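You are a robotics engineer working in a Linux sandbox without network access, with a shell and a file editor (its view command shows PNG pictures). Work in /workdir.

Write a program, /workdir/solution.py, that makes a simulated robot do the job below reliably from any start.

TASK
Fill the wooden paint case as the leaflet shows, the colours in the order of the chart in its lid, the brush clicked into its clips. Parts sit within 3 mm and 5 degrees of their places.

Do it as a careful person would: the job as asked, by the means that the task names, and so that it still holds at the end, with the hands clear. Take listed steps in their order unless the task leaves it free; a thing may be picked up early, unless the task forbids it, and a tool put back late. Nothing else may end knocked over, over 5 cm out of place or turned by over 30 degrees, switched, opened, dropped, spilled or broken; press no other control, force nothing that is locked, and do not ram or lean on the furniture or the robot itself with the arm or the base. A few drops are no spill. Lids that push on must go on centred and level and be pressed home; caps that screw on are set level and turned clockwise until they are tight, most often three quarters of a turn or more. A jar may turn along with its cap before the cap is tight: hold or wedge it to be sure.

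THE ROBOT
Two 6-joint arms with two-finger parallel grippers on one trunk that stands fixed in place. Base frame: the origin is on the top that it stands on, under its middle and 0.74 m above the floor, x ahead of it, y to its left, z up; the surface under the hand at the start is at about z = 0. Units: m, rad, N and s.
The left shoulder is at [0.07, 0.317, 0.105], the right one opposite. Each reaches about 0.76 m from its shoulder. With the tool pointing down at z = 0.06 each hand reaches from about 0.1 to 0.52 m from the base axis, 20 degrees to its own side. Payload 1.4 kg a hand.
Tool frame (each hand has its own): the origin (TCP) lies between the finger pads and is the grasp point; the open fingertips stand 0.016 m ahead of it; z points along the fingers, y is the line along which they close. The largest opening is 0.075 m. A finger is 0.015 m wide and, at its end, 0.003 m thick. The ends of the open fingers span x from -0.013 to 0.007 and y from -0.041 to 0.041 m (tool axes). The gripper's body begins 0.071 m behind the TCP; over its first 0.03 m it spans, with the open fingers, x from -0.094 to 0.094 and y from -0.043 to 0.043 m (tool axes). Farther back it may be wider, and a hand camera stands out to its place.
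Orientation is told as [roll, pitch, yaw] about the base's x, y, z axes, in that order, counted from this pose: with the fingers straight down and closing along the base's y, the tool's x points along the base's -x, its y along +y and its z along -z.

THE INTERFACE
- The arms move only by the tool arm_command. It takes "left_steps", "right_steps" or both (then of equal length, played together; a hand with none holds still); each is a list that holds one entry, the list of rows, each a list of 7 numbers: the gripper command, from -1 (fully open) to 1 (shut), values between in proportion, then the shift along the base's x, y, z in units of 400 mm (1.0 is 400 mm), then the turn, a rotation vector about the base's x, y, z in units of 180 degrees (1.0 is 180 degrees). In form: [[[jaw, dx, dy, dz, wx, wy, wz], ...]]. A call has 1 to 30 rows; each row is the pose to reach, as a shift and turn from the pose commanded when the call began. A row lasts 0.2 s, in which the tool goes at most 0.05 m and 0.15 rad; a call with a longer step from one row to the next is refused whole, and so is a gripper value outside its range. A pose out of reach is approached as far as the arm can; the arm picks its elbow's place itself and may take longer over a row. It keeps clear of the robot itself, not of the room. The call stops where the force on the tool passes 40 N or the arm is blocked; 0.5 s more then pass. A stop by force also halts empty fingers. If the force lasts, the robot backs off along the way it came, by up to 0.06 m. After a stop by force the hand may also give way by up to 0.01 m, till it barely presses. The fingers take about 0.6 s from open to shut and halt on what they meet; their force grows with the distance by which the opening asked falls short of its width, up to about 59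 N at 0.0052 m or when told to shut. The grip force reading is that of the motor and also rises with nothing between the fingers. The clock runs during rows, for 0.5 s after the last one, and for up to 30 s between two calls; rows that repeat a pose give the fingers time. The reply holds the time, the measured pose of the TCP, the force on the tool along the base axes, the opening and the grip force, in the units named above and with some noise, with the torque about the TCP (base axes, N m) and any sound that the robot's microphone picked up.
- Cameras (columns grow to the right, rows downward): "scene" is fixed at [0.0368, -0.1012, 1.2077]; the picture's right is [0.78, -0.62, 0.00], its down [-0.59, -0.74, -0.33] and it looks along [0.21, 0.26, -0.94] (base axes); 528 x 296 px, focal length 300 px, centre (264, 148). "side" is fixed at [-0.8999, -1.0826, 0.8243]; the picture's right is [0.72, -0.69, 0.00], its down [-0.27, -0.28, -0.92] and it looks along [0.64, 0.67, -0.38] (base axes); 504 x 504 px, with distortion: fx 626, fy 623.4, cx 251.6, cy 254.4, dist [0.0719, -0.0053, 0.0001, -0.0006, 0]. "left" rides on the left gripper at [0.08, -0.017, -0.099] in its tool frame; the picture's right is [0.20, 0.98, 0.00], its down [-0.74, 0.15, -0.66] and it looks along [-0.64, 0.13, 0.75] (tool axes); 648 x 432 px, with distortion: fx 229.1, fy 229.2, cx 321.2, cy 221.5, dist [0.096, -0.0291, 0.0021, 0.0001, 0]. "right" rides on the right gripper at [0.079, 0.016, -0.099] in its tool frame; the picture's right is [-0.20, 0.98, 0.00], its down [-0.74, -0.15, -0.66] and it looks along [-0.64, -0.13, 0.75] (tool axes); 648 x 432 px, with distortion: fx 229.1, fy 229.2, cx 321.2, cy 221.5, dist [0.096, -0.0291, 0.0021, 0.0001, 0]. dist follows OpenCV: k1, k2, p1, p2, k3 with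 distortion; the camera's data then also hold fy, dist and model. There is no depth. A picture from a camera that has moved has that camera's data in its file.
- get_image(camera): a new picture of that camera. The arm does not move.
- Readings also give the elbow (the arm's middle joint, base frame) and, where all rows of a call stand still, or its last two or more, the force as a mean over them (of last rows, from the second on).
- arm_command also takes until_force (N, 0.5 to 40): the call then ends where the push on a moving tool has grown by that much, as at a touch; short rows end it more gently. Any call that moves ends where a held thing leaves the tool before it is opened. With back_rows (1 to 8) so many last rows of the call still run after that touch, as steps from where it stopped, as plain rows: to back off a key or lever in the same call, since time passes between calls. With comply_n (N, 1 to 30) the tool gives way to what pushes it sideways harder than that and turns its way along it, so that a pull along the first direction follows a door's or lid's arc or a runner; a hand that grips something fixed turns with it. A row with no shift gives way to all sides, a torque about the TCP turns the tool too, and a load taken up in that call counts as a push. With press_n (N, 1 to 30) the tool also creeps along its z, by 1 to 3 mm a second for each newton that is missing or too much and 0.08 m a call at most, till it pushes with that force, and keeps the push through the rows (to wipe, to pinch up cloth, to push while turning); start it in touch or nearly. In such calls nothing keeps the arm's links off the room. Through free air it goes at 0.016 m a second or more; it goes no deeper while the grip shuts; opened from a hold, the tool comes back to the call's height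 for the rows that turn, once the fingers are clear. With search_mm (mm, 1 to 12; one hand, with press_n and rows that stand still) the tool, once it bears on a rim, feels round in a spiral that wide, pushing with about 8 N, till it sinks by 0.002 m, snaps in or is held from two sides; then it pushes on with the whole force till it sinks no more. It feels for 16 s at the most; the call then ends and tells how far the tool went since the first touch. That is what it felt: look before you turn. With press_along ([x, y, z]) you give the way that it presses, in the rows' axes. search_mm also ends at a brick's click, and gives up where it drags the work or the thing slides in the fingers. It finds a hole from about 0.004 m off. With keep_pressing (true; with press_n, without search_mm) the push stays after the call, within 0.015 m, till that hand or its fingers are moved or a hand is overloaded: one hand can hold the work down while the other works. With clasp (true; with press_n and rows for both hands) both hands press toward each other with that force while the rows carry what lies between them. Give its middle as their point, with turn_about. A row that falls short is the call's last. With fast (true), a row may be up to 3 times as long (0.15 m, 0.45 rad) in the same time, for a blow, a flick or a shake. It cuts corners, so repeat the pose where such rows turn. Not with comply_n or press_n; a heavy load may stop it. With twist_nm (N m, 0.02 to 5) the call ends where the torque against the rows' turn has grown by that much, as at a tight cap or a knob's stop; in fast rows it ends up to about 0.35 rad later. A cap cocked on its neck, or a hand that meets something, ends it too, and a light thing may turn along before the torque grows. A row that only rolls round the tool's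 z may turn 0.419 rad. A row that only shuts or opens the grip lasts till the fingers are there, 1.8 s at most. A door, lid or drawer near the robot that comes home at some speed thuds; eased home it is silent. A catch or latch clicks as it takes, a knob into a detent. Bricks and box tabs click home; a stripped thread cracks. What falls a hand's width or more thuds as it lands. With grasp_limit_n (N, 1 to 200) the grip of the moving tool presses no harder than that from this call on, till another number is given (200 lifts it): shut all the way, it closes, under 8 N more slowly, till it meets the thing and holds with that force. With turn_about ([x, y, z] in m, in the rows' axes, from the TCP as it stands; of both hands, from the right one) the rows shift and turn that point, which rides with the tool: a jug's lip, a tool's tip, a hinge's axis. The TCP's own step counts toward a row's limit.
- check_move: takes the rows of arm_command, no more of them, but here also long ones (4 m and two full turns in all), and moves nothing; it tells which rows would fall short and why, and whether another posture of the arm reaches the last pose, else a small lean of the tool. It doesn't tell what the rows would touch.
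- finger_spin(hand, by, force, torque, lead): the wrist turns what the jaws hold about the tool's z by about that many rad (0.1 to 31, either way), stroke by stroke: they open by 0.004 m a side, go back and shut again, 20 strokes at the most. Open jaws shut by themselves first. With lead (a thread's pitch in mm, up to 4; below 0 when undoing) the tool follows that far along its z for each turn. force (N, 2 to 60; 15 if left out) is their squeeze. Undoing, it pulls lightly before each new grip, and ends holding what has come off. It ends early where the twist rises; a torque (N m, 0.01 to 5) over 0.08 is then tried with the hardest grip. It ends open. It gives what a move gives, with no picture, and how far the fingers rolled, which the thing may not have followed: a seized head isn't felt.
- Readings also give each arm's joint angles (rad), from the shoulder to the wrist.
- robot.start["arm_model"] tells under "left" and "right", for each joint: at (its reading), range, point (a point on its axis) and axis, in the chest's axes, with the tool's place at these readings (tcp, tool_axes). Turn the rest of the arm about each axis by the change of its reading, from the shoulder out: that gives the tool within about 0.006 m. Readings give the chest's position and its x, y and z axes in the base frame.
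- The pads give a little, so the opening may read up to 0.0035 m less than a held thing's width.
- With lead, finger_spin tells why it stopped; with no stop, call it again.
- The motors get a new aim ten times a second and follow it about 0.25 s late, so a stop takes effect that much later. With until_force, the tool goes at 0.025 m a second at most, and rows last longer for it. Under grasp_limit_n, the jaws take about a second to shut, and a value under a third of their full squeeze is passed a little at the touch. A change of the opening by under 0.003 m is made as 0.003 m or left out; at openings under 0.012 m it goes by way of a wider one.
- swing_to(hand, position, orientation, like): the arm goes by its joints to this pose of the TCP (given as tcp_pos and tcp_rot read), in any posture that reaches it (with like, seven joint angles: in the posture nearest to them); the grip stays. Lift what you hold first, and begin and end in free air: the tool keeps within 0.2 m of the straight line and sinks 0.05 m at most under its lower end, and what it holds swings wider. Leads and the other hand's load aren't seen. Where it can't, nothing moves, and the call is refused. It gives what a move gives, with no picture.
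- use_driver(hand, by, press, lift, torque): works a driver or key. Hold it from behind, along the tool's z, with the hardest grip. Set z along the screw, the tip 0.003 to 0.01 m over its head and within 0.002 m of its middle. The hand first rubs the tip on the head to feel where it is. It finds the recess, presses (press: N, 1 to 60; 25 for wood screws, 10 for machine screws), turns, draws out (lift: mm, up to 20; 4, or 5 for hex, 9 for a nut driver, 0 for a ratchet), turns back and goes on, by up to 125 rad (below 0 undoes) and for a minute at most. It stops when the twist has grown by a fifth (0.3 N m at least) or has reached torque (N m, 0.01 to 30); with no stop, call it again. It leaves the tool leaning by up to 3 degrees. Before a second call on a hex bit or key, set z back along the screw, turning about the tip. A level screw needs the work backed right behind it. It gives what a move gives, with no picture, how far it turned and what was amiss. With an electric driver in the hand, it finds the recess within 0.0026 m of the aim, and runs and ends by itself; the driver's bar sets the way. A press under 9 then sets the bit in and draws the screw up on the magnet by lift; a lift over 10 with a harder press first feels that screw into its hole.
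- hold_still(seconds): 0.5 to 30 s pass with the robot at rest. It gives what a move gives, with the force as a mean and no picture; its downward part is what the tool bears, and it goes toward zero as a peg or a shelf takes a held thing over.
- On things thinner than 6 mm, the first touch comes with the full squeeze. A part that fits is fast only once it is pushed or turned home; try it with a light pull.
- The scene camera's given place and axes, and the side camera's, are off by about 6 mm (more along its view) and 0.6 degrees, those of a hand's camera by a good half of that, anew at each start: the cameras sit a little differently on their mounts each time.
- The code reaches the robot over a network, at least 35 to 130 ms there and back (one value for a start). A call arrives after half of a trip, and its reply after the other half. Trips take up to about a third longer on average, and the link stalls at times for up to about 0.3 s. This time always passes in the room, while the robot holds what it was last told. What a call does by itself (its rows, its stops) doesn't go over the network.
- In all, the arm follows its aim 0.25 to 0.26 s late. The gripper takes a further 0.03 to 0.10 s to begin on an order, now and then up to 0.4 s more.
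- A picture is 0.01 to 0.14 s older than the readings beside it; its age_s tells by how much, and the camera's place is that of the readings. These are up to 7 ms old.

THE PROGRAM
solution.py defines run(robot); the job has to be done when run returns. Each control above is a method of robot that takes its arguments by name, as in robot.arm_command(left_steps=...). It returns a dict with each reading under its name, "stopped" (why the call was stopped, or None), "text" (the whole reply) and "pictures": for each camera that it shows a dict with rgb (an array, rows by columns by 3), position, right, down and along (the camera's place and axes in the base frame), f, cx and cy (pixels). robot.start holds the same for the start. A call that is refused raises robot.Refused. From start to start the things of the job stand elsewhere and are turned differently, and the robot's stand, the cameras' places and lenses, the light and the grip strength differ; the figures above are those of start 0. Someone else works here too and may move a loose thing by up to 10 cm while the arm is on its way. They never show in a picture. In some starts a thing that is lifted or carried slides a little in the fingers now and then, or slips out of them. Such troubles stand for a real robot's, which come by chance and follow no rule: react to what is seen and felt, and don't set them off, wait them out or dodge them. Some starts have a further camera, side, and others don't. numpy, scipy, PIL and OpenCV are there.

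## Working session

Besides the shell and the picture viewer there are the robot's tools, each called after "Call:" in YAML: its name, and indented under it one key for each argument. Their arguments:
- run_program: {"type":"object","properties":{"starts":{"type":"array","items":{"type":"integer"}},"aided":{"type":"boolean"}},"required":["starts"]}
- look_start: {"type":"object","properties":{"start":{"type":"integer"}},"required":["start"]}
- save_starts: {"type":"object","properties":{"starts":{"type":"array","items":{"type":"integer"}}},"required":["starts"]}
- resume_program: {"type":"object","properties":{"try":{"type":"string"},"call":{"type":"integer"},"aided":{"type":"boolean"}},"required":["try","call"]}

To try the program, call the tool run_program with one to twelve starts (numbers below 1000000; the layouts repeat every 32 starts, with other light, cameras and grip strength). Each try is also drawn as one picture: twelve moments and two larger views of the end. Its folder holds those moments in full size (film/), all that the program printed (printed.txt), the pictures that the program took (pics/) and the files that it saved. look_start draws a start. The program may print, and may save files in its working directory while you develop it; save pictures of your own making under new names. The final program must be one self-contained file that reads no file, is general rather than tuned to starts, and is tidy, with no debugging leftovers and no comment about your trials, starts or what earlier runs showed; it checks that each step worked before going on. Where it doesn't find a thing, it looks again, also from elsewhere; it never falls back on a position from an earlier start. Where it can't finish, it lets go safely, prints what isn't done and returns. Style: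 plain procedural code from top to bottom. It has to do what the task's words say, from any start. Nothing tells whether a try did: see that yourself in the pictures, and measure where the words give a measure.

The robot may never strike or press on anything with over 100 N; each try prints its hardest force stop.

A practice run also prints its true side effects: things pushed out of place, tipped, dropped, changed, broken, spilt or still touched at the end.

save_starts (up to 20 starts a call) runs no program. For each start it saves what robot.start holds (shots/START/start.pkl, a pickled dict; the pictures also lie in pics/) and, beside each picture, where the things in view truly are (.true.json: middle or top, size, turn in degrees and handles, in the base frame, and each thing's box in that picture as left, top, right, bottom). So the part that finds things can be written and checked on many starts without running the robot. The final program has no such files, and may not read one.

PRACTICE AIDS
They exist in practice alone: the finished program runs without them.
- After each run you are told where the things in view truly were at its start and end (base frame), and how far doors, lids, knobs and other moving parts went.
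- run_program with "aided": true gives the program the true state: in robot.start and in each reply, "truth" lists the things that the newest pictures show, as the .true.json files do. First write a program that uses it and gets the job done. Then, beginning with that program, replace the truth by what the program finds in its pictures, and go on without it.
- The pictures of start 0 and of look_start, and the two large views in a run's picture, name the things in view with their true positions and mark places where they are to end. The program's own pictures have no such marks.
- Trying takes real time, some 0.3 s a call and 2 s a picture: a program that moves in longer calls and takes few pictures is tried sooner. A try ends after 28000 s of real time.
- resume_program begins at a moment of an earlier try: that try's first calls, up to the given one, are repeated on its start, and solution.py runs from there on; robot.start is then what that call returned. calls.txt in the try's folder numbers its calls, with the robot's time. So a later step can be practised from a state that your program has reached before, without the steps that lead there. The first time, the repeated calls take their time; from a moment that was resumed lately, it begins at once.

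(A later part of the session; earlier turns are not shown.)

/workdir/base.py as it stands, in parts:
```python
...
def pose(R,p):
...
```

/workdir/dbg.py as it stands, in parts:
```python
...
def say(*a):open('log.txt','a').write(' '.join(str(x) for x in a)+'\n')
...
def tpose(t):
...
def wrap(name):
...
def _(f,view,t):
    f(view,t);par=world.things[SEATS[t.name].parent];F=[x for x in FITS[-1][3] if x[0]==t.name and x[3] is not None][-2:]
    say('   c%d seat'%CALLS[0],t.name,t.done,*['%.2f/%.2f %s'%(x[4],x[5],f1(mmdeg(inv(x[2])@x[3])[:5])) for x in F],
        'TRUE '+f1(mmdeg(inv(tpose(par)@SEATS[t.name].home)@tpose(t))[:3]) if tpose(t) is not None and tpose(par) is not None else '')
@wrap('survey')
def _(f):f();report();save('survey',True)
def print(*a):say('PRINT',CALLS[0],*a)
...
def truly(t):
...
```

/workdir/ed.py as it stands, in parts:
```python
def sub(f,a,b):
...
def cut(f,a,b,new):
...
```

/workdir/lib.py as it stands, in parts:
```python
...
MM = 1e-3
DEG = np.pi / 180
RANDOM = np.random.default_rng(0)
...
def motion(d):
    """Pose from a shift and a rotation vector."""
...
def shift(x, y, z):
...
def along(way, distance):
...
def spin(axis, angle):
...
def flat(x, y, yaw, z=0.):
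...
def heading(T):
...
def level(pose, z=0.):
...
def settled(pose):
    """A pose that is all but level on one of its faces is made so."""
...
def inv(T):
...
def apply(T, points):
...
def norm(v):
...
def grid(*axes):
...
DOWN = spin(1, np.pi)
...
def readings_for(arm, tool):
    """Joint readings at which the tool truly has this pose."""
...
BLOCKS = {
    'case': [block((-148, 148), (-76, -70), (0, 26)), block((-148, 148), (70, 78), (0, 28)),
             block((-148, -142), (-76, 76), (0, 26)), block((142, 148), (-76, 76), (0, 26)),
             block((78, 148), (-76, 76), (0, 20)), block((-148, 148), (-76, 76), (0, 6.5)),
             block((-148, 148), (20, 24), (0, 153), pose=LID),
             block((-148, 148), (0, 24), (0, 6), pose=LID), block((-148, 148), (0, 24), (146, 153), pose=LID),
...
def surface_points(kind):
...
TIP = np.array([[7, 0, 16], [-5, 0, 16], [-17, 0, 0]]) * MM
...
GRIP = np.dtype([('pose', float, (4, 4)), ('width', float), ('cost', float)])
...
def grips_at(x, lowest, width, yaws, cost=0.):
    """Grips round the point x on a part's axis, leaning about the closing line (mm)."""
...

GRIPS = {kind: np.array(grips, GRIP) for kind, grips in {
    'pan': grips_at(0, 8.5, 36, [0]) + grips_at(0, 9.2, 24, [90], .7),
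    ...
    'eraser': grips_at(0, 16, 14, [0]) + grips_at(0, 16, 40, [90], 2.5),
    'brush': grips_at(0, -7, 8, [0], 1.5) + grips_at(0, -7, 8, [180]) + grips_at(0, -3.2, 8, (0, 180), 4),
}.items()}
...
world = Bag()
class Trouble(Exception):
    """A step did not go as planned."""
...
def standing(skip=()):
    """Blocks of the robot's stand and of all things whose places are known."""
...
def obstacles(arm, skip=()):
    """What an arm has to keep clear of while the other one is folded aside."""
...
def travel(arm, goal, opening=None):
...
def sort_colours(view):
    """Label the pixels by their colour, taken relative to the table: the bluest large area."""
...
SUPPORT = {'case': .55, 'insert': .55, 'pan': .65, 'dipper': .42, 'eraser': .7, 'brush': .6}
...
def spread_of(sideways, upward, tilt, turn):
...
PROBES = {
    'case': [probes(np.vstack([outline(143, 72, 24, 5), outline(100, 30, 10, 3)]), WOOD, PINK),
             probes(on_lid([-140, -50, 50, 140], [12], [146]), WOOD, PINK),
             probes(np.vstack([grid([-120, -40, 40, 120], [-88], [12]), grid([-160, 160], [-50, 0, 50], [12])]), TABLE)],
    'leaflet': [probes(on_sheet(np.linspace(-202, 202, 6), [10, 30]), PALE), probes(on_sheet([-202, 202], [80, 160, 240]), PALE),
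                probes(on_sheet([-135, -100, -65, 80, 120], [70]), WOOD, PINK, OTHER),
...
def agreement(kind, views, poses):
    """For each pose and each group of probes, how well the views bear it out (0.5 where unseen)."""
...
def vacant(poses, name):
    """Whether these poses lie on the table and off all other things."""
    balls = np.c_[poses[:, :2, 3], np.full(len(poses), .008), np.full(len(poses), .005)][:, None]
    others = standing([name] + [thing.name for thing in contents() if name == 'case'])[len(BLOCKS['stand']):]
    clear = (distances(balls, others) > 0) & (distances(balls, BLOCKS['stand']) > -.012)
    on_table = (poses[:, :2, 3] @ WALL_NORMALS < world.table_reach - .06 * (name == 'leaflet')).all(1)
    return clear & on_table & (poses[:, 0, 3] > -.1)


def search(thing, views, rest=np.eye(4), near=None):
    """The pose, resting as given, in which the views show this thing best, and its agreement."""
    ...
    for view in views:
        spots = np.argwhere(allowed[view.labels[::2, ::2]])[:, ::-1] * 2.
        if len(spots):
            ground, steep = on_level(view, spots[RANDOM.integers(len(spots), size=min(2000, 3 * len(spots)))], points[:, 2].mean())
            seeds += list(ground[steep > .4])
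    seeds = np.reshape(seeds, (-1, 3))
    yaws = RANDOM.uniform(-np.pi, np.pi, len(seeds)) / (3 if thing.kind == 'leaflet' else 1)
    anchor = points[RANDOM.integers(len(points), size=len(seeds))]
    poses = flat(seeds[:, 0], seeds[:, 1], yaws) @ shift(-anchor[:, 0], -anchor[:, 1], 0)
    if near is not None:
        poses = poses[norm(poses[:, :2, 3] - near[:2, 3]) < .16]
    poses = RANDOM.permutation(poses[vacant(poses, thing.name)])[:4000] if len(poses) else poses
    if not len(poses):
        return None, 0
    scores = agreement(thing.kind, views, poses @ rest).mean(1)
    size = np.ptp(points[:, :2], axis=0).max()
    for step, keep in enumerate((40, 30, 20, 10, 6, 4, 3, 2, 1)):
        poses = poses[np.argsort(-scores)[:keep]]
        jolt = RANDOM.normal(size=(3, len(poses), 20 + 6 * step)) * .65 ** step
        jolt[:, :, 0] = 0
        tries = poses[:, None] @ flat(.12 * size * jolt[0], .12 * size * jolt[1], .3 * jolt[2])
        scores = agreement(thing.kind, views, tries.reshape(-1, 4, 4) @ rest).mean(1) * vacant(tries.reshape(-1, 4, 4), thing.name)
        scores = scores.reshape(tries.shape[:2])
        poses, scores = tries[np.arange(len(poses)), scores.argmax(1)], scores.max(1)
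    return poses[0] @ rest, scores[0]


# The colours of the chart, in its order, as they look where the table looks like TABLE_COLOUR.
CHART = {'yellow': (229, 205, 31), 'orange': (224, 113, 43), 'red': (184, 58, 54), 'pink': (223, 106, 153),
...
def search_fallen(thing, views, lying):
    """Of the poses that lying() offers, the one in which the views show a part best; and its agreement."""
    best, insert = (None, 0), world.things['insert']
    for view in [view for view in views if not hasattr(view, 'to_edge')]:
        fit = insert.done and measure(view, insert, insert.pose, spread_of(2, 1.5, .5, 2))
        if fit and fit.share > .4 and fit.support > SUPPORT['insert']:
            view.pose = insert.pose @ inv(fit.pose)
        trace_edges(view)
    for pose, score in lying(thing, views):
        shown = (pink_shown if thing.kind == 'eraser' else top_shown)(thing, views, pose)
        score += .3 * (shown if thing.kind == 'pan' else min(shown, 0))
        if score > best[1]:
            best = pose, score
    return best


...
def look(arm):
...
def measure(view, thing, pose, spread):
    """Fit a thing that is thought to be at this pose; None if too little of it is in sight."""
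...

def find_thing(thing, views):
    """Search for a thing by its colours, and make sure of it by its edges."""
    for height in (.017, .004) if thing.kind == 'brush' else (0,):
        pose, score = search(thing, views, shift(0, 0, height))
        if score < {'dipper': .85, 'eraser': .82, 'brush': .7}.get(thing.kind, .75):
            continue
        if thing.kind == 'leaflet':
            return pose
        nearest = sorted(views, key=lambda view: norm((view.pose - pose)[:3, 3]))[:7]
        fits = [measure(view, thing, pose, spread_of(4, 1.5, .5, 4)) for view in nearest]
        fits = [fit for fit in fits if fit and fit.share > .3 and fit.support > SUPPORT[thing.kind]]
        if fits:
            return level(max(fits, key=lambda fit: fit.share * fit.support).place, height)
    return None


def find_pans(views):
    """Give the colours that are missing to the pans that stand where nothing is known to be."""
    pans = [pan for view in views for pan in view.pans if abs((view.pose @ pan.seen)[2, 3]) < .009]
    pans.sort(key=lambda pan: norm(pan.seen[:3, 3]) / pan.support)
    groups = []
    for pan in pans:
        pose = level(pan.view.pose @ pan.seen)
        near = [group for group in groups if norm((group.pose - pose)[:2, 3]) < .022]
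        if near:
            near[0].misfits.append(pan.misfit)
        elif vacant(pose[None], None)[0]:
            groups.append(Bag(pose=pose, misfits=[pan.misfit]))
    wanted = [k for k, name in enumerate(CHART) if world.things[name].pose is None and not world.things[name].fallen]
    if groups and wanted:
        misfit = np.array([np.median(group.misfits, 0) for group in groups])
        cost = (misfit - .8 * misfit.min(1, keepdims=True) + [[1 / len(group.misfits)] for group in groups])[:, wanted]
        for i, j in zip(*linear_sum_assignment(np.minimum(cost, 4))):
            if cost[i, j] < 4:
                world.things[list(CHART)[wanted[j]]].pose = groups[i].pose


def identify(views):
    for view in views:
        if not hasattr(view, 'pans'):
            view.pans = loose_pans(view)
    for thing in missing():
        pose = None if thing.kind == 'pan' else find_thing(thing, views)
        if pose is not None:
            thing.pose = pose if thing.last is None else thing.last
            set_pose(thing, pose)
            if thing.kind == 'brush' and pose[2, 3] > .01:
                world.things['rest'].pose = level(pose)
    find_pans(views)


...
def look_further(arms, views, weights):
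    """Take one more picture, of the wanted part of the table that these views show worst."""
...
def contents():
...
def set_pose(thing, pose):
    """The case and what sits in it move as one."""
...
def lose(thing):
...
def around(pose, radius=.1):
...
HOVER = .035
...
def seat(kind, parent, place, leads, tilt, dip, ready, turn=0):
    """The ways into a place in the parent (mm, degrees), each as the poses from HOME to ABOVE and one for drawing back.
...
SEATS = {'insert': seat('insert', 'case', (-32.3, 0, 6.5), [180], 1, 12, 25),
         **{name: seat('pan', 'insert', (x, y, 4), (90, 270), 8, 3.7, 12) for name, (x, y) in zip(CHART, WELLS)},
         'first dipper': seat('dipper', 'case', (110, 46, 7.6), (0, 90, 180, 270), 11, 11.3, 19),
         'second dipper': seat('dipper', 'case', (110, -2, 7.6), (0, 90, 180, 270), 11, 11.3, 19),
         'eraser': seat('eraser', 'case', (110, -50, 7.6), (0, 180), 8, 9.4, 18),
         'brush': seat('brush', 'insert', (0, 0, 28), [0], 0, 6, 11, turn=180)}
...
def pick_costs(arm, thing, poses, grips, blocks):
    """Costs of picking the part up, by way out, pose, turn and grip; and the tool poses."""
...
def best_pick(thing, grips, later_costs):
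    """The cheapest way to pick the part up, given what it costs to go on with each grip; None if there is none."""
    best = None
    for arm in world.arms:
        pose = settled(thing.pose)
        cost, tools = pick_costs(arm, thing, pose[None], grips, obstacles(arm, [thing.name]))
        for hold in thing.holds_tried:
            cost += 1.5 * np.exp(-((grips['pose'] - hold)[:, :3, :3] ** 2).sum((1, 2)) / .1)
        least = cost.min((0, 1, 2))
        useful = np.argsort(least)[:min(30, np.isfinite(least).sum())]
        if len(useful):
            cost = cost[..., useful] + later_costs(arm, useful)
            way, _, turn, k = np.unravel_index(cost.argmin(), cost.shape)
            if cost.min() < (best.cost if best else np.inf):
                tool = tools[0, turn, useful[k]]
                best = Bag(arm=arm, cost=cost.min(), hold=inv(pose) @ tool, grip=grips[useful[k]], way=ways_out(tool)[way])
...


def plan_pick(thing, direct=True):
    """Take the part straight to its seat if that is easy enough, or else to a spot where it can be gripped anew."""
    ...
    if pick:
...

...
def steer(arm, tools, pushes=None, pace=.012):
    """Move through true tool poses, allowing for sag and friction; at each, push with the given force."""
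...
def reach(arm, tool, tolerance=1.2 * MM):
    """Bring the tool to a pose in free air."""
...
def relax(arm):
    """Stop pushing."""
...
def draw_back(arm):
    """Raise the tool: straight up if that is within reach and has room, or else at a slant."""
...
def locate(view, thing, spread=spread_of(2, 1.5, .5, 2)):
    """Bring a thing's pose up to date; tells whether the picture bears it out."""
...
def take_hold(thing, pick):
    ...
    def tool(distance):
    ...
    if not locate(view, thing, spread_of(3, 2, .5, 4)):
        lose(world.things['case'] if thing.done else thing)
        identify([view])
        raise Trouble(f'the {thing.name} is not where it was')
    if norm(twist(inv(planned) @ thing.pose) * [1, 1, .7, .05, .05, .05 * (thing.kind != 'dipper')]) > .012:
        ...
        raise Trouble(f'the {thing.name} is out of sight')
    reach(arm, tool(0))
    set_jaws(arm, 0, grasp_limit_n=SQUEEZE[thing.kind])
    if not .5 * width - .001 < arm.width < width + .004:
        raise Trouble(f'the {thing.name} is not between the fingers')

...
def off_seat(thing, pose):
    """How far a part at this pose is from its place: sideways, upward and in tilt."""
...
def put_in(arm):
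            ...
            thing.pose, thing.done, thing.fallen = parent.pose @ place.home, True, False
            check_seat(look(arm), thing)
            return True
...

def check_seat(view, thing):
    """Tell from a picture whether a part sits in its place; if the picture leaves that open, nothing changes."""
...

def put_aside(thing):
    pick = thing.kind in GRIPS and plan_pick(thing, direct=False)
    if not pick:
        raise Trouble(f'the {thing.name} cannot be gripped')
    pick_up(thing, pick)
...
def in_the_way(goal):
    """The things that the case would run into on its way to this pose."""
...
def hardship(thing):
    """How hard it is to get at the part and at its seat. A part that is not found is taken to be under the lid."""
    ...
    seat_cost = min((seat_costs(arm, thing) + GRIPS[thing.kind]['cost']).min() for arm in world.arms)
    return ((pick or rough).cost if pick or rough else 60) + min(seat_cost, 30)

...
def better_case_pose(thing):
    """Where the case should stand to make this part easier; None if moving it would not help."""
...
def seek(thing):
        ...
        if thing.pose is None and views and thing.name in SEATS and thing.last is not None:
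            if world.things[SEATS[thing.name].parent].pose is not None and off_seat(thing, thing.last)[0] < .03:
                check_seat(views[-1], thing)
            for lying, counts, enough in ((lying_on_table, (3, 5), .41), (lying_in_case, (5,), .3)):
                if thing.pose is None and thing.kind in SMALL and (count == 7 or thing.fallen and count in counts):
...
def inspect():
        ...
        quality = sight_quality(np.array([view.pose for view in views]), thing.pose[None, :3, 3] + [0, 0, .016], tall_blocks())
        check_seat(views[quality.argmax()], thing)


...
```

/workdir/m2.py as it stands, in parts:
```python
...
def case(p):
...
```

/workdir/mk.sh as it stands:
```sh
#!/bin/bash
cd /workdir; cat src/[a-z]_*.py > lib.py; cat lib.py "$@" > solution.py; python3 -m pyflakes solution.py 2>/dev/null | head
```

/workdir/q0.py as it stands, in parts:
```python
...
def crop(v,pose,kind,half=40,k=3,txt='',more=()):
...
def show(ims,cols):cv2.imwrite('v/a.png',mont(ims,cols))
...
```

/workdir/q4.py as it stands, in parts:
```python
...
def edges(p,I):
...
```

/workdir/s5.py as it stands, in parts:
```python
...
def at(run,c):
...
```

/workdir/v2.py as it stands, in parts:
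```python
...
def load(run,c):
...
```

```bash
cd /workdir
cat > x5.py <<'EOF'
import glob,re,numpy as np
from collections import defaultdict
D=defaultdict(list)
for f in glob.glob('runs/02[01]_start*/log.txt'):
    L=open(f).read().split('\n');prev=''
    for l in L:
        m=re.match(r' +c(\d+) seat ([a-z ]+) (True|False) ([\d.]+)/([\d.]+) \[(.*?)\] ([\d.]+)/([\d.]+) \[(.*?)\]',l)
        if m:
            kind=m[2].split()[-1];kind=kind if kind in('dipper','eraser','insert','white') else 'pan'
            mode='release' if ' IN ' in prev2 and m[2] in prev2 else 'other'
            if m[3]=='True':D[kind,mode].append((float(m[4]),float(m[7]),f[5:16],m[1],m[2]))
        if ' IN ' in l or 'seat' in l or 'SEEK' in l:prev2=l
for k,v in sorted(D.items()):
    v.sort();a=np.array([x[0] for x in v]);print(k,len(v),np.percentile(a,[1,5,25,50]).round(2),[(x[0],x[1],x[2][1:3]+x[2][-2:],x[4]) for x in v[:5]])
EOF
python3 x5.py; cat src/f_fit.py | sed -n '/^def fit_edges/,/^def calibrate/p' | head -80; grep -n "SUPPORT =" -A2 src/*.py; grep -n "def spread_of" -A4 src/*.py
```

```text
('dipper', 'other') 61 [0.7  0.75 0.84 0.92] [(0.67, 0.7, '2042', 'first dipper'), (0.72, 0.77, '2050', 'second dipper'), (0.73, 0.8, '2043', 'first dipper'), (0.75, 0.77, '2050', 'first dipper'), (0.77, 0.84, '2040', 'first dipper')]
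('dipper', 'release') 47 [0.53 0.81 0.86 0.89] [(0.44, 0.81, '2048', 'second dipper'), (0.64, 0.62, '2050', 'second dipper'), (0.81, 0.8, '2042', 'first dipper'), (0.81, 0.81, '2145', 'second dipper'), (0.83, 0.83, '2050', 'first dipper')]
('eraser', 'other') 27 [0.7  0.87 1.   1.  ] [(0.66, 0.66, '2162', 'eraser'), (0.82, 0.8, '2162', 'eraser'), (1.0, 1.0, '2042', 'eraser'), (1.0, 1.0, '2043', 'eraser'), (1.0, 1.0, '2044', 'eraser')]
('eraser', 'release') 21 [0.89 0.94 1.   1.  ] [(0.88, 0.86, '2161', 'eraser'), (0.94, 0.94, '2159', 'eraser'), (0.96, 0.96, '2163', 'eraser'), (0.98, 0.98, '2046', 'eraser'), (0.98, 0.98, '2053', 'eraser')]
('insert', 'release') 24 [0.9  0.91 0.93 0.98] [(0.9, 0.9, '2161', 'insert'), (0.91, 0.91, '2042', 'insert'), (0.91, 0.91, '2048', 'insert'), (0.92, 0.92, '2156', 'insert'), (0.93, 0.93, '2040', 'insert')]
('pan', 'other') 419 [0.69 0.84 0.95 0.98] [(0.51, 0.56, '2042', 'yellow'), (0.56, 0.74, '2154', 'blue'), (0.62, 0.86, '2136', 'gold'), (0.69, 0.6, '2043', 'yellow'), (0.69, 0.69, '2044', 'beige')]
('pan', 'release') 309 [0.81 0.85 0.96 0.97] [(0.74, 0.75, '2047', 'gold'), (0.77, 0.77, '2042', 'black'), (0.78, 0.78, '2050', 'black'), (0.81, 0.81, '2042', 'brown'), (0.81, 0.81, '2042', 'grey')]
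('white', 'other') 31 [0.91 0.92 0.92 0.96] [(0.9, 0.92, '2046', 'white'), (0.92, 0.92, '2156', 'white'), (0.92, 0.92, '2156', 'white'), (0.92, 0.94, '2040', 'white'), (0.92, 0.94, '2157', 'white')]
('white', 'release') 24 [0.84 0.89 0.95 0.97] [(0.83, 0.83, '2055', 'white'), (0.89, 0.91, '2040', 'white'), (0.91, 0.89, '2048', 'white'), (0.91, 0.91, '2053', 'white'), (0.94, 0.94, '2042', 'white')]
def fit_edges(view, T, edges, spread):
    """Fit a pose in the camera's frame that is known to within spread (a 6 x 6 root of its covariance).

    Returns the pose, the share of the edge points that were found, and the picture's evidence:
    rows and residuals that weigh a small change of the pose.
    """
    guess = T
    slope = edge_profiles(view, T, edges, 1)[2]
    reach = int(np.clip(2.5 * np.percentile(norm(slope @ spread), 90), 3, 40))
    offsets, strength, slope = edge_profiles(view, T, edges, reach)
    best, scale = np.zeros(6), 1.
    for _ in range(1 + int(np.log2(reach / 2))):
        width = 1 + 2 * int(reach * scale / 6)
        smooth = cv2.dilate(np.sqrt(np.clip(strength, 3, 40)).astype(np.float32), np.ones((1, width), np.uint8))
        tries = np.vstack([best, best + scale * RANDOM.normal(size=(1200, 6))])
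        index = np.clip(np.round((tries @ (slope @ spread).T + reach) * 2).astype(int), 0, len(offsets) - 1)
        best = tries[(smooth[np.arange(len(edges)), index].mean(1) - .03 * (tries ** 2).sum(1)).argmax()]
        scale /= 2
    T = T @ motion(spread @ best)
    to_prior = np.linalg.inv(spread)
    for reach in (3, 2.5, 2, 1.5, 1.5):
        offsets, strength, slope = edge_profiles(view, T, edges, reach + .5)
        peaks = (strength[:, 1:-1] >= strength[:, :-2]) & (strength[:, 1:-1] > strength[:, 2:])
        k = (peaks * np.minimum(strength[:, 1:-1], 40) * np.exp(-(offsets[1:-1] / reach) ** 2)).argmax(1)
        a, b, c = (strength[np.arange(len(k)), k + j] for j in range(3))
        miss = offsets[k + 1] + .25 * np.clip((a - c) / np.minimum(a - 2 * b + c, -1e-6), -1, 1)
        found = peaks[np.arange(len(k)), k] & (b > 4)
        weight = found * np.minimum(b / 15, 1) / (1 + (miss / (.45 * reach)) ** 2) ** 2
        weight *= min(1, 6 / np.sqrt(len(edges))) / .4 ** 2
        rows = np.c_[slope, edges[:, 9]]
        info = rows.T @ (rows * weight[:, None]) + np.diag([0] * 6 + [1 / .3 ** 2])
        pull = rows.T @ (weight * miss)
        info, pull = info[:6, :6] - np.outer(info[6, :6], info[6, :6]) / info[6, 6], pull[:6] - info[6, :6] * pull[6] / info[6, 6]
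        change = np.linalg.solve(info + to_prior.T @ to_prior, pull - to_prior.T @ to_prior @ twist(inv(guess) @ T))
        T = T @ motion(change)
    root = np.linalg.cholesky(info + np.eye(6)).T
    return Bag(pose=T, support=(found & (np.abs(miss) < 1.2)).mean(), root=root,
               clarity=np.mean(found * np.minimum(b / 20, 1) / (1 + (miss / .6) ** 4)), residual=np.linalg.solve(root.T, pull - info @ change))


def adjoint(T):
    """Carries a small motion of the frame T over to the frame that T is given in."""
    A = np.zeros(T.shape[:-2] + (6, 6))
    A[..., :3, :3] = A[..., 3:, 3:] = T[..., :3, :3]
    A[..., :3, 3:] = np.cross(T[..., :3, 3, None], T[..., :3, :3], axis=-2)
    return A


def spread_of(sideways, upward, tilt, turn):
    return np.diag([sideways * MM, sideways * MM, upward * MM, tilt * DEG, tilt * DEG, turn * DEG])


# ---------------------------------------------------------------- calibration

def calibrate(rounds=3):
src/f_fit.py:71:SUPPORT = {'case': .55, 'insert': .55, 'pan': .65, 'dipper': .42, 'eraser': .7, 'brush': .6}
src/f_fit.py-72-
src/f_fit.py-73-
src/f_fit.py:236:def spread_of(sideways, upward, tilt, turn):
src/f_fit.py-237-    return np.diag([sideways * MM, sideways * MM, upward * MM, tilt * DEG, tilt * DEG, turn * DEG])
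src/f_fit.py-238-
src/f_fit.py-239-
src/f_fit.py-240-# ---------------------------------------------------------------- calibration
```

```bash
cd /workdir; cat v2.py | head -20; grep -E "FALLEN|grey call|PRINT" runs/021_start61/log.txt | sed -E 's/^ +//' | cut -c1-100 | sed -n '4,24p'; cat > x6.py <<'EOF'
from v2 import *
name,views,P,sc=load('021_start61',514)
show([crop(v,P,'pan',40,3) for v in views]+[crop(v,tpose(world.things['grey'])@shift(0,0,0),None,40,3) for v in views],len(views))
print([(x.name,(x.pose[:2,3]*1e3).round()) for x in world.things.values() if x.pose is not None and not x.done])
EOF
python3 x6.py
```

```text
from q0 import *
import re
def load(run,c):
    restore(f'runs/{run}/fallen{c}.pkl');name,V,P,sc=pickle.load(open(f'runs/{run}/fallen{c}v.pkl','rb'))
    for v in V:
        v.rgb=np.float32(cv2.imdecode(v.rgb,1));v.mask=cv2.imdecode(v.mask,0);v.arm=world.arms[v.hand=='right']
    return world.things[name],V,P,sc
CASES=[]
for s in (19,4,22):
    for l in open(f'runs/019_start{s}/log.txt'):
        m=re.match(r'\s+c(\d+) FALLEN (\w+ dipper) ([\d.]+)',l)
        if m:CASES.append((f'019_start{s}',int(m[1]),m[2],float(m[3])))
if __name__=='__main__':
    ims=[]
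    for run,c,n,sc in CASES:
        t,V,P,_=load(run,c)
        if sc<.4:continue
        mid=P@shift(0,0,.017)
        V=sorted(V,key=lambda v:norm((v.pose-P)[:3,3]))
        V=[v for v in V if in_sight(v,mid[None,:3,3],standing([t.name]))[0]][:2]
grey call 495 ('left', 5.5, 'w', 36, 'lean', 31, '', '') 0.1s
PRINT 505 dropped on purpose
c514 FALLEN grey on_table 0.63 ('[194.2 -218.1 12.0]', 'up', '[-1.0 0.0 0.0]') last [221.3 93.1 68.9
grey call 514 ('right', 9.1, 'w', 16, 'lean', 0, 'FALLEN', 'via spot') 2.4s
PRINT 518 the grey is not where it was
c525 FALLEN grey on_table 0.44 ('[114.2 -22.6 18.0]', 'up', '[0.0 -1.0 0.0]') last [194.2 -218.1 12.
c529 FALLEN grey on_table 0.4 ('[108.5 -17.4 12.0]', 'up', '[1.0 0.0 0.0]') last [194.2 -218.1 12.0]
c529 FALLEN grey in_case 0 False last [194.2 -218.1 12.0] true [0.226, 0.074, 0.028] tilt 90 in case
c534 FALLEN grey on_table 0.38 ('[307.9 32.4 12.0]', 'up', '[-1.0 0.0 0.0]') last [194.2 -218.1 12.0
c534 FALLEN grey in_case 0 False last [194.2 -218.1 12.0] true [0.226, 0.074, 0.028] tilt 90 in case
PRINT 534 the grey cannot be found
c558 FALLEN grey on_table 0.4 ('[289.4 -397.6 12.0]', 'up', '[1.0 0.0 0.0]') last [194.2 -218.1 12.0
c558 FALLEN grey in_case 0 False last [194.2 -218.1 12.0] true [0.226, 0.074, 0.028] tilt 90 in case
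PRINT 558 the grey cannot be found
c585 FALLEN grey on_table 0.34 ('[295.1 -390.8 0.0]', 'up', '[0.0 0.0 1.0]') last [194.2 -218.1 12.0
c585 FALLEN grey in_case 0 False last [194.2 -218.1 12.0] true [0.226, 0.074, 0.028] tilt 90 in case
PRINT 585 the grey cannot be found
c612 FALLEN grey on_table 0.47 ('[-60.4 -260.5 18.0]', 'up', '[0.0 -1.0 0.0]') last [194.2 -218.1 12
c612 FALLEN grey in_case 0 False last [194.2 -218.1 12.0] true [0.226, 0.074, 0.028] tilt 90 in case
PRINT 612 the grey cannot be found
c639 FALLEN grey on_table 0.47 ('[-36.9 -219.9 0.0]', 'up', '[0.0 0.0 1.0]') last [194.2 -218.1 12.0
[('case', array([219., 103.])), ('leaflet', array([546., 479.])), ('rest', array([449., 382.])), ('black', array([422., 229.])), ('white', array([523., -88.])), ('first dipper', array([377., 553.])), ('second dipper', array([365., 457.])), ('eraser', array([ 288., -402.])), ('brush', array([449., 382.]))]
```

View /workdir/v/a.png

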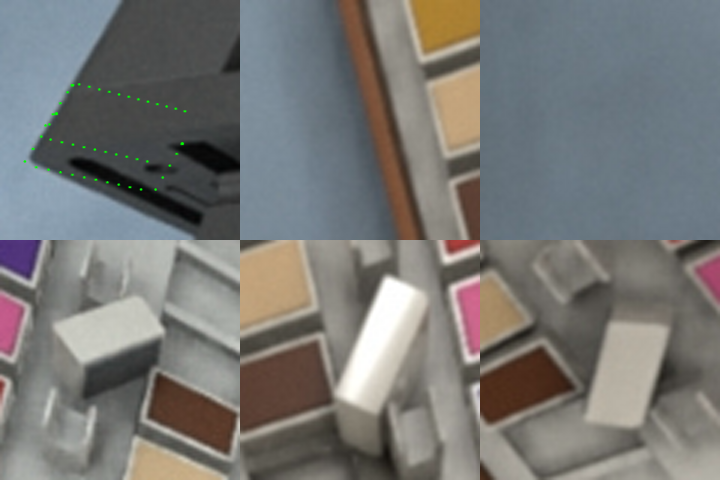

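```bash
cd /workdir; cat src/e_view.py; cat ed.py; grep -n "near=" src/*.py; grep -n "search(" src/*.py
```

```text
# ---------------------------------------------------------------- pictures

def camera_pose(picture):
    u, _, vt = np.linalg.svd(np.array([picture['right'], picture['down'], picture['along']], float).T)
    T = shift(*picture['position'])
    T[:3, :3] = u @ vt
    return T


def true_mount(arm):
    return arm.mount @ motion(arm.cal[24:])


def as_view(picture, arm=None):
    view = Bag(arm=arm, rgb=np.ascontiguousarray(picture['rgb'], np.uint8), pose=camera_pose(picture), slip=np.zeros(6),
               focal=np.array([picture['f'], picture.get('fy', picture['f'])]),
               centre=np.array([picture['cx'], picture['cy']]), lens=np.array(picture.get('dist', np.zeros(5)), float))
    if arm:
        view.q = joints_for(arm.base, view.pose @ inv(arm.mount))
        view.torque, view.way, view.width = gravity(view.q), arm.way, arm.width
        view.pose = true_tool(arm, view.q) @ true_mount(arm)
    view.mask = open_area(view)
    sort_colours(view)
    return view


def hidden(eyes, points, blocks):
    """Whether a block stands between each eye and each point."""
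    covered = np.zeros((len(eyes), len(points)), bool)
    for pose, half, _ in blocks:
        a, b = apply(inv(pose), eyes)[:, None], apply(inv(pose), points)
        t = (np.array([-half, half])[:, None, None] - a) / (b - a + 1e-12)
        enter, leave = t.min(0).max(-1), t.max(0).min(-1)
        covered |= (enter < leave) & (enter < 1) & (leave > 0)
    return covered


def sight_quality(cameras, points, blocks=()):
    """How well each camera pose shows each point of the table, from 0 to 1."""
    P = apply(inv(cameras), points)
    x, y = np.abs(P[..., 0]) / np.maximum(P[..., 2], 1e-3), P[..., 1] / np.maximum(P[..., 2], 1e-3)
    inside = (P[..., 2] > .05) & (x < 1.1) & (y > -.75) & ((y < -.22) | (x > .75) & (y < .3))
    steep = (cameras[:, None, 2, 3] - points[:, 2]) / norm(P)
    quality = inside * np.clip((steep - .45) / .3, 0, 1) * np.minimum(1, (.36 / norm(P)) ** 3)
    return quality * ~hidden(cameras[:, :3, 3], points, blocks)


def tall_blocks(but=None):
    things = [world.things[name] for name in ('case', 'leaflet') if name != but]
    return [b for thing in things if thing.pose is not None for b in placed(thing.kind, thing.pose)]


def best_outlooks(arm, points, weights):
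    """Free postures from which the hand camera sees most of the points, with their scores."""
    q = RANDOM.uniform([-1.8, -.6, .6, .3, -.7, -1.95], [1.8, 1.2, 2.4, 1.48, .7, 1.95], (6000, 6))
    tools = true_tool(arm, q)
    keep = (tools[:, 2, 3] > .07) & (tools[:, 2, 3] < .3) & (tools[:, 0, 3] > .08)
    q, cameras = q[keep], tools[keep] @ true_mount(arm)
    wanted = weights > .01 * weights.max()
    points, weights = points[wanted], weights[wanted]
    order = np.argsort(-np.concatenate([sight_quality(part, points) @ weights for part in np.array_split(cameras, 8)]))[:700]
    order = order[room_for(arm)(q[order]) > .015][:200]
    scores = sight_quality(cameras[order], points, tall_blocks()) @ weights
    scores *= 1 - .05 * norm((q[order] - arm.aim) * JOINT_WEIGHTS)
    return [(scores[k], arm, q[order[k]]) for k in np.argsort(-scores)[:3]]


UNSEEN, TABLE, PALE, WOOD, PINK, GREEN, OTHER = range(7)


def tints(rgb):
    """Warmth, greenness and brightness on a log scale."""
    L = np.log(rgb + 8)
    return np.stack([L[..., 0] - L[..., 2], L[..., 1] - (L[..., 0] + L[..., 2]) / 2, L[..., 1]], -1)


def sort_colours(view):
    """Label the pixels by their colour, taken relative to the table: the bluest large area."""
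    rgb = np.float32(view.rgb)
    tint = tints(cv2.blur(rgb, (2, 2)) / 2 + cv2.blur(rgb, (2, 2), anchor=(0, 0)) / 2)
    plain = tint[(view.mask > 0) & (np.abs(tint[..., 1]) < .12) & (tint[..., 2] > 4.3)]
    earlier = [v.table for v in world.views if v.arm is view.arm]
    view.table = np.median(earlier, 0) if earlier else np.array([-.3, .02, 4.95])
    if len(plain) > 5000:
        table = np.median(plain[np.abs(plain[:, 0] - np.percentile(plain[:, 0], 12)) < .06], 0)
        if len(earlier) < 4 or abs(table[0] - view.table[0]) < .13:
            view.table = table
    warm, green, bright = np.moveaxis(tint - view.table, -1, 0)
    view.labels = np.uint8(np.select(
        [view.mask == 0, (np.abs(warm) < .12) & (np.abs(green) < .07) & (bright > -1.), green > .22 + np.maximum(warm, 0),
         (np.abs(warm - .6) < .15) & (np.abs(green + .25) < .085), warm > .48,
         (warm > .12) & (np.abs(green) < .09) & (bright > -.25)],
        [UNSEEN, TABLE, GREEN, PINK, WOOD, PALE], OTHER))


def extend_table(view):
    """The wall stands at the table's edge, so the arms keep within the table as far as it has been seen."""
    table = cv2.morphologyEx(np.uint8(view.labels == TABLE), cv2.MORPH_OPEN, np.ones((5, 5), np.uint8))
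    _, parts, stats, _ = cv2.connectedComponentsWithStats(table)
    spots = np.argwhere(((stats[:, 4] > .25 * stats[1:, 4].max(initial=1))[parts] * table)[::2, ::2])[:, ::-1] * 2.
    if len(spots):
        points, steep = on_level(view, spots, 0)
        reach = points[steep > .45, :2] @ WALL_NORMALS
        world.table_reach = np.maximum(world.table_reach, reach.max(0, initial=0))

def sub(f,a,b):
    import glob
    f=glob.glob('/workdir/src/'+f+'_*.py')[0];s=open(f).read();assert s.count(a)==1,(f,s.count(a),a);open(f,'w').write(s.replace(a,b,1))
def cut(f,a,b,new):
    import glob
    f=glob.glob('/workdir/src/'+f+'_*.py')[0];s=open(f).read();i=s.index(a);j=s.index(b,i+1) if b else len(s);open(f,'w').write(s[:i]+new+s[j:])
src/g_find.py:71:def search(thing, views, rest=np.eye(4), near=None):
src/g_find.py:71:def search(thing, views, rest=np.eye(4), near=None):
src/h_survey.py:49:        pose, score = search(thing, views, shift(0, 0, height))
```

```bash
cd /workdir; cat > e6.py <<'EOF'
from ed import *
# A
sub('j',"+ min(seat_cost, 30)","+ min(seat_cost, 60)")
# B
sub('g','''    """Whether these poses lie on the table and off all other things."""
    balls = np.c_[poses[:, :2, 3], np.full(len(poses), .008), np.full(len(poses), .005)][:, None]
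    others = standing([name] + [thing.name for thing in contents() if name == 'case'])[len(BLOCKS['stand']):]
''','''    """Whether these poses lie on the table and off all other things; the brush, once lost, may lie on its rest or the case."""
    balls = np.c_[poses[:, :2, 3], np.full(len(poses), .008), np.full(len(poses), .005)][:, None]
    beneath = ['rest', 'case'] * (name == 'brush' and world.things[name].last is not None)
    others = standing([name] + beneath + [thing.name for thing in contents() if name == 'case' or beneath])[len(BLOCKS['stand']):]
''')
sub('g','''def search(thing, views, rest=np.eye(4), near=None):
    """The pose, resting as given, in which the views show this thing best, and its agreement."""
    points, allowed = PROBES[thing.kind][0]
    points = apply(rest, points)
''','''def search(thing, views, height, loose=False):
    """The pose in which the views show this thing best, and its agreement. A loose one may leave its height and slant."""
    points, allowed = PROBES[thing.kind][0]
    points = points + [0, 0, height]
''')
sub('g','''    poses = flat(seeds[:, 0], seeds[:, 1], yaws) @ shift(-anchor[:, 0], -anchor[:, 1], 0)
    if near is not None:
        poses = poses[norm(poses[:, :2, 3] - near[:2, 3]) < .16]
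''','''    poses = flat(seeds[:, 0], seeds[:, 1], yaws) @ shift(-anchor[:, 0], -anchor[:, 1], height)
''')
sub('g',"scores = agreement(thing.kind, views, poses @ rest).mean(1)","scores = agreement(thing.kind, views, poses).mean(1)")
sub('g','''        jolt = RANDOM.normal(size=(3, len(poses), 20 + 6 * step)) * .65 ** step
        jolt[:, :, 0] = 0
        tries = poses[:, None] @ flat(.12 * size * jolt[0], .12 * size * jolt[1], .3 * jolt[2])
        scores = agreement(thing.kind, views, tries.reshape(-1, 4, 4) @ rest).mean(1) * vacant(tries.reshape(-1, 4, 4), thing.name)
''','''        jolt = RANDOM.normal(size=(len(poses), (20 + 6 * step) * (1 + 3 * loose), 6)) * .65 ** step
        jolt[:, 0] = 0
        tries = poses[:, None] @ motion(jolt * [.12 * size, .12 * size, .01 * loose, 0, .1 * loose, .3])
        scores = agreement(thing.kind, views, tries.reshape(-1, 4, 4)).mean(1) * vacant(tries.reshape(-1, 4, 4), thing.name)
''')
sub('g',"    return poses[0] @ rest, scores[0]\n\n\n# The colours","    return poses[0], scores[0]\n\n\n# The colours")
cut('h','def find_thing','def find_pans','''def find_thing(thing, views):
    """Search for a thing by its colours, and make sure of it by its edges."""
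    height = .017 * (thing.kind == 'brush')
    pose, score = search(thing, views, height)
    if score < {'dipper': .85, 'eraser': .82, 'brush': .7}.get(thing.kind, .75):
        return None
    if thing.kind == 'leaflet':
        return pose
    nearest = sorted(views, key=lambda view: norm((view.pose - pose)[:3, 3]))[:7]
    fits = [measure(view, thing, pose, spread_of(4, 1.5, .5, 4)) for view in nearest]
    fits = [fit for fit in fits if fit and fit.share > .3 and fit.support > SUPPORT[thing.kind]]
    return level(max(fits, key=lambda fit: fit.share * fit.support).place, height) if fits else None


def find_lost_brush(thing, views):
    """Off its rest the brush may lie at any height and slant, which takes views from several sides."""
    pose, score = search(thing, views, .012, loose=True) if len(views) > 2 else (None, 0)
    borne_out = 0
    for view in 3 * views * bool(score > .65):
        fit = measure(view, thing, pose, spread_of(2, 2, 1.5, 2))
        if fit and fit.share > .3 and fit.support > SUPPORT['brush']:
            pose, borne_out = fit.place, borne_out + 1
    if borne_out < 4:
        return None
    return level(pose, .004) if pose[2, 3] < .007 else flat(*pose[:2, 3], heading(pose), pose[2, 3]) @ spin(1, -np.arcsin(pose[2, 0]))


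''')
sub('h','''        pose = None if thing.kind == 'pan' else find_thing(thing, views)
        if pose is not None:
            thing.pose = pose if thing.last is None else thing.last
            set_pose(thing, pose)
            if thing.kind == 'brush' and pose[2, 3] > .01:
''','''        find = find_lost_brush if thing.kind == 'brush' and thing.last is not None else find_thing
        pose = None if thing.kind == 'pan' else find(thing, views)
        if pose is not None:
            thing.pose = pose if thing.last is None else thing.last
            set_pose(thing, pose)
            if thing.kind == 'brush' and thing.last is None:
''')
sub('c',"grips_at(0, -3.2, 8, (0, 180), 4)","grips_at(0, -2.3, 8, (0, 180), 4)")
sub('i','''    best = None
    for arm in world.arms:
        pose = settled(thing.pose)
        cost, tools''','''    best, pose = None, settled(thing.pose)
    pose = shift(0, 0, max(0, -apply(pose, surface_points(thing.kind))[:, 2].min())) @ pose
    for arm in world.arms:
        cost, tools''')
sub('j','''    reach(arm, tool(0))
''','''    reach(arm, tool(0))
    if thing.kind == 'brush' and apply(pick.grip['pose'], TIP)[:, 2].min() > -.004:
        steer(arm, [tool(0)], [[0, 0, -1.5]])  # it lies flat, so the fingertips go right down
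''')
# F
sub('j','''        lose(world.things['case'] if thing.done else thing)
        identify([view])
''','''        thing.pose = None if thing.fallen else thing.pose
        lose(world.things['case'] if thing.done else thing)
        identify([view])
''')
sub('g',"        score += .3 * (shown if thing.kind == 'pan' else min(shown, 0))\n","        score += .3 * (shown if thing.kind == 'pan' else min(shown, 0)) - .5 * max(0, norm((pose - thing.last)[:2, 3]) - .15)\n")
# D
cut('j','def check_seat','def put_aside','''def fit_at_seat(view, thing):
    """Fit a part in its seat, or near it if that is clearly better; None if the picture doesn't show the seat."""
    place = SEATS[thing.name]
    parent = world.things[place.parent]
    if not locate(view, parent):
        return None
    home, upright = parent.pose @ place.home, Bag(name=thing.name, kind=thing.kind, fallen=False, held=False)
    tight, loose = (measure(view, upright, home, s) for s in (spread_of(.7, .7, 1, 1), spread_of(3, 3, 7, 5)))
    if not tight or tight.share < .4:
        return None
    fit = loose if loose.clarity > max(.7, tight.clarity + .16) else tight
    fit.offset = inv(home) @ fit.place
    return fit


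def check_seat(views, thing):
    """Judge by the middling one of these pictures whether a part sits in its place; False if they leave that open."""
    if thing.kind == 'brush':
        return True
    fits = sorted(filter(None, [fit_at_seat(view, thing) for view in views]), key=lambda fit: fit.support)
    if not fits:
        return False
    place, fit = SEATS[thing.name], fits[(len(fits) - 1) // 2]
    if fit.support > (.85 if thing.kind == 'eraser' else .68):
        home = world.things[place.parent].pose @ place.home
        sideways, upward, tilt = off_seat(thing, home @ fit.offset)
        thing.done = sideways < 2.5 * MM and upward < 2 * MM and tilt < 5 * DEG
        thing.pose, thing.fallen = home if thing.done else home @ fit.offset, False
    elif len(fits) > 2 or fit.support < .7 * SUPPORT[thing.kind]:
        lose(thing)
    else:
        return False
    return True


''')
sub('j',"check_seat(look(arm), thing)","check_seat([look(arm)], thing)")
sub('z','''            if world.things[SEATS[thing.name].parent].pose is not None and off_seat(thing, thing.last)[0] < .03:
                check_seat(views[-1], thing)
''','''            if count > 2 and world.things[SEATS[thing.name].parent].pose is not None and off_seat(thing, thing.last)[0] < .03:
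                check_seat(views, thing)
''')
sub('z','''        check_seat(views[quality.argmax()], thing)
''','''        if not check_seat([views[quality.argmax()]], thing):
            closer = []
            for _ in range(3):
                look_further(world.arms, closer, around(thing.pose, .05))
            check_seat(closer, thing)
''')
# C
sub('c','''GRIPS = {kind''','''def dragging_grips(kind):
    """The hand, far out and turned on its side, with its shut fingertips just over a part's top."""
    yaw, lean, roll = grid(np.arange(0, 180, 10), [52, 58, 64], [-100, -80, 80, 100]).T * DEG
    T = spin(2, yaw) @ spin(1, lean) @ spin(2, roll) @ DOWN
    grips = np.zeros(len(T), GRIP)
    grips['pose'] = along([0, 0, 2 * BLOCKS[kind][0][1][2] + .004] - apply(T, [[0, 0, .016]])[:, 0], 1) @ T
    grips['cost'] = 12
    return grips


GRIPS = {kind''')
sub('i','''def plan_pick(''','''def plan_drag(thing):
    """How to draw a pan nearer that is too far out to be gripped; None if that isn't called for or can't be done."""
    way = min([(arm.base - thing.pose)[:3, 3] * [1, 1, 0] for arm in world.arms], key=norm)
    poses = along(way / norm(way), np.linspace(0, .07, 4)[:, None]) @ level(thing.pose)
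    if thing.kind != 'pan' or thing.fallen or norm(way) < .66 or not vacant(poses, thing.name).all():
        return None
    grips = dragging_grips(thing.kind)

    def on_the_way(arm, useful):
        return pick_costs(arm, thing, poses, grips[useful], obstacles(arm, [thing.name]))[0].min(0).max(0) - grips['cost'][useful]

    pick = best_pick(thing, grips, on_the_way)
    return pick and Bag(**vars(pick), pull=(poses[-1] - poses[0])[:3, 3])


def plan_pick(''')
sub('j','''def put_aside(''','''def drag(thing, pick):
    """Press the fingertips lightly on the part and draw it over the table."""
    arm = pick.arm
    travel(arm, readings_for(arm, along(pick.way, HOVER) @ thing.pose @ pick.hold), 0)
    locate(look(arm), thing, spread_of(4, 2, .5, 4))
    start = settled(thing.pose) @ pick.hold
    reach(arm, start, 2 * MM)
    steer(arm, [start, along(pick.pull, 1) @ start], [[0, 0, -3]] * 2, .006)
    thing.pose = along(pick.pull, 1) @ thing.pose
    relax(arm)
    draw_back(arm)
    lose(thing)


def put_aside(''')
sub('j',"    return ((pick or rough).cost if pick or rough else 60)","    pick = pick or rough or plan_drag(thing)\n    return (pick.cost if pick else 60)")
sub('z','''    if not pick:
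        raise Trouble(f"the {thing.name} cannot be''','''    pull = not pick and thing.pose is not None and plan_drag(thing)
    if pull:
        drag(thing, pull)
        return
    if not pick:
        raise Trouble(f"the {thing.name} cannot be''')
s=open('dbg.py').read()
s=s.replace("""    f(view,t);par=world.things[SEATS[t.name].parent];F=""","""    r=f(view,t);par=world.things[SEATS[t.name].parent];F=""").replace("""say('   c%d seat'%CALLS[0],t.name,t.done,""","""say('   c%d seat'%CALLS[0],t.name,t.done,'n%d'%len(view),'' if r else 'OPEN',""").replace("""if tpose(t) is not None and tpose(par) is not None else '')
""","""if tpose(t) is not None and tpose(par) is not None else '');return r
@wrap('drag')
def _(f,t,p):say('DRAG',CALLS[0],t.name,round(p.cost,1),truly(t));f(t,p);say('   dragged',truly(t))
""")
open('dbg.py','w').write(s)
EOF
python3 e6.py && ./mk.sh dbg.py && cat > x3.py <<'EOF'
from s5 import *
at('021_start56',671);case=world.things['case'];t=world.things['black'];now=case.pose
print(hardship(t));t0=time.time();g=better_case_pose(t);print(g is not None and ((g-now)[:3,3]+world.case_shift)*1e3,time.time()-t0)
for d,w in grid([.042,.084,.126],heading(now)+np.arange(0,360,30)*DEG):
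    goal=shift(*d*np.array([np.cos(w),np.sin(w),0])-world.case_shift)@now;b=[x.name for x in in_the_way(goal)]
    set_pose(case,goal);p=plan_drag(t);set_pose(case,now)
    if p:print(d,round((w-heading(now))/DEG),round(p.cost,1),b,readings_for(p.arm,t.pose@p.hold))
EOF
python3 x3.py
```

```text
60.99881650078875
[ -2.8 -41.9   0. ] 6.032481908798218
0.042 0 12.6 [] [ 0.4  1.3  0.7  0.1  0.3 -1.2]
0.042 30 12.7 [] [ 0.4  1.3  0.7  0.1  0.3 -1.2]
0.042 300 15.8 [] [ 0.4  1.2  0.8  0.   0.3 -1.5]
0.042 330 12.6 [] [ 0.4  1.3  0.7  0.1  0.3 -1.2]
0.084 0 12.2 [] [ 0.3  1.2  0.8  0.1  0.1 -1.6]
0.084 30 12.2 [] [ 0.3  1.2  0.8  0.1  0.1 -1.6]
0.084 300 12.2 [] [ 0.3  1.2  0.8  0.1  0.1 -1.6]
0.084 330 12.2 [] [ 0.3  1.2  0.8  0.1  0.1 -1.6]
0.126 0 12.2 [] [ 0.3  1.2  0.8  0.1  0.1 -1.6]
0.126 30 12.3 [] [ 0.3  1.2  0.7  0.4 -0.1 -1.8]
0.126 240 12.3 [] [ 0.3  1.2  0.7  0.4 -0.1 -1.8]
0.126 270 12.2 ['white'] [ 0.2  1.2  0.7  0.2 -0.   1.4]
0.126 300 12.2 ['white'] [ 0.3  1.2  0.8  0.1  0.1 -1.6]
0.126 330 12.2 [] [ 0.3  1.2  0.8  0.1  0.1 -1.6]
```

```bash
cd /workdir; cat > x2.py <<'EOF'
from s5 import *
ims=[]
for run,c0,rng in (('021_start45',882,(882,888)),('021_start45',882,(882,892)),('021_start36',568,(568,575)),('021_start36',568,(583,596)),('021_start36',568,(622,640)),('021_start56',834,(838,900))):
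    at(run,c0);t=world.things['brush'];F=fits(run,range(*rng));V=[e[0] for e in F]
    for v in V:v.arm=world.arms[v.hand=='right'];sort_colours(v)
    V=V[:4]
    if t.pose is not None:lose(t)
    t0=time.time();P0,sc=search(t,V,.012,True);t1=time.time()-t0;P=find_lost_brush(t,V)
    print(run,rng,len(V),'score %.2f'%sc,(P0[:3,3]*1e3).round(),round(P0[2,0]/DEG),'->',P is not None and ((P[:3,3]*1e3).round(1),round(heading(P)/DEG),round(P[2,0]/DEG)),'%.1fs'%t1)
    if P is not None:
        print('   ',[round(f.support,2) for f in [measure(v,t,P,spread_of(1,1,.5,1)) for v in V] if f])
        t.pose=P;t0=time.time();p=plan_pick(t);print('   pick',p and (p.arm.name,round(p.cost,1),apply(p.grip['pose'],TIP)[:,2].min()*1e3,bool(p.spots)),time.time()-t0)
    ims+=[crop(v,P0 if P is None else P,'brush',80,1.5) for v in V[:3]]
show(ims,6)
EOF
python3 x2.py 2>&1 | cut -c1-200
```

```text
021_start45 (882, 888) 2 score 0.97 [539. 250.   7.] -1 -> False 0.1s
021_start45 (882, 892) 3 score 0.97 [540. 252.   8.] 0 -> False 0.2s
021_start36 (568, 575) 2 score 0.97 [539. 199.   7.] 1 -> False 0.2s
021_start36 (583, 596) 3 score 0.95 [541. 192.   9.] -4 -> (array([545.1, 189.6,  18.8]), 88, 1) 0.2s
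    [0.65, 0.95, 0.96]
   pick ('left', 6.5, -2.3, False) 0.6128740310668945
021_start36 (622, 640) 4 score 0.99 [539. 192.   9.] 0 -> (array([542. , 188.1,  14. ]), 86, -1) 0.3s
    [0.91, 0.74, 0.76, 0.85]
   pick ('left', 6.9, -2.3, False) 0.6474208831787109
021_start56 (838, 900) 4 score 0.69 [495. 231.  11.] -18 -> False 0.3s
```

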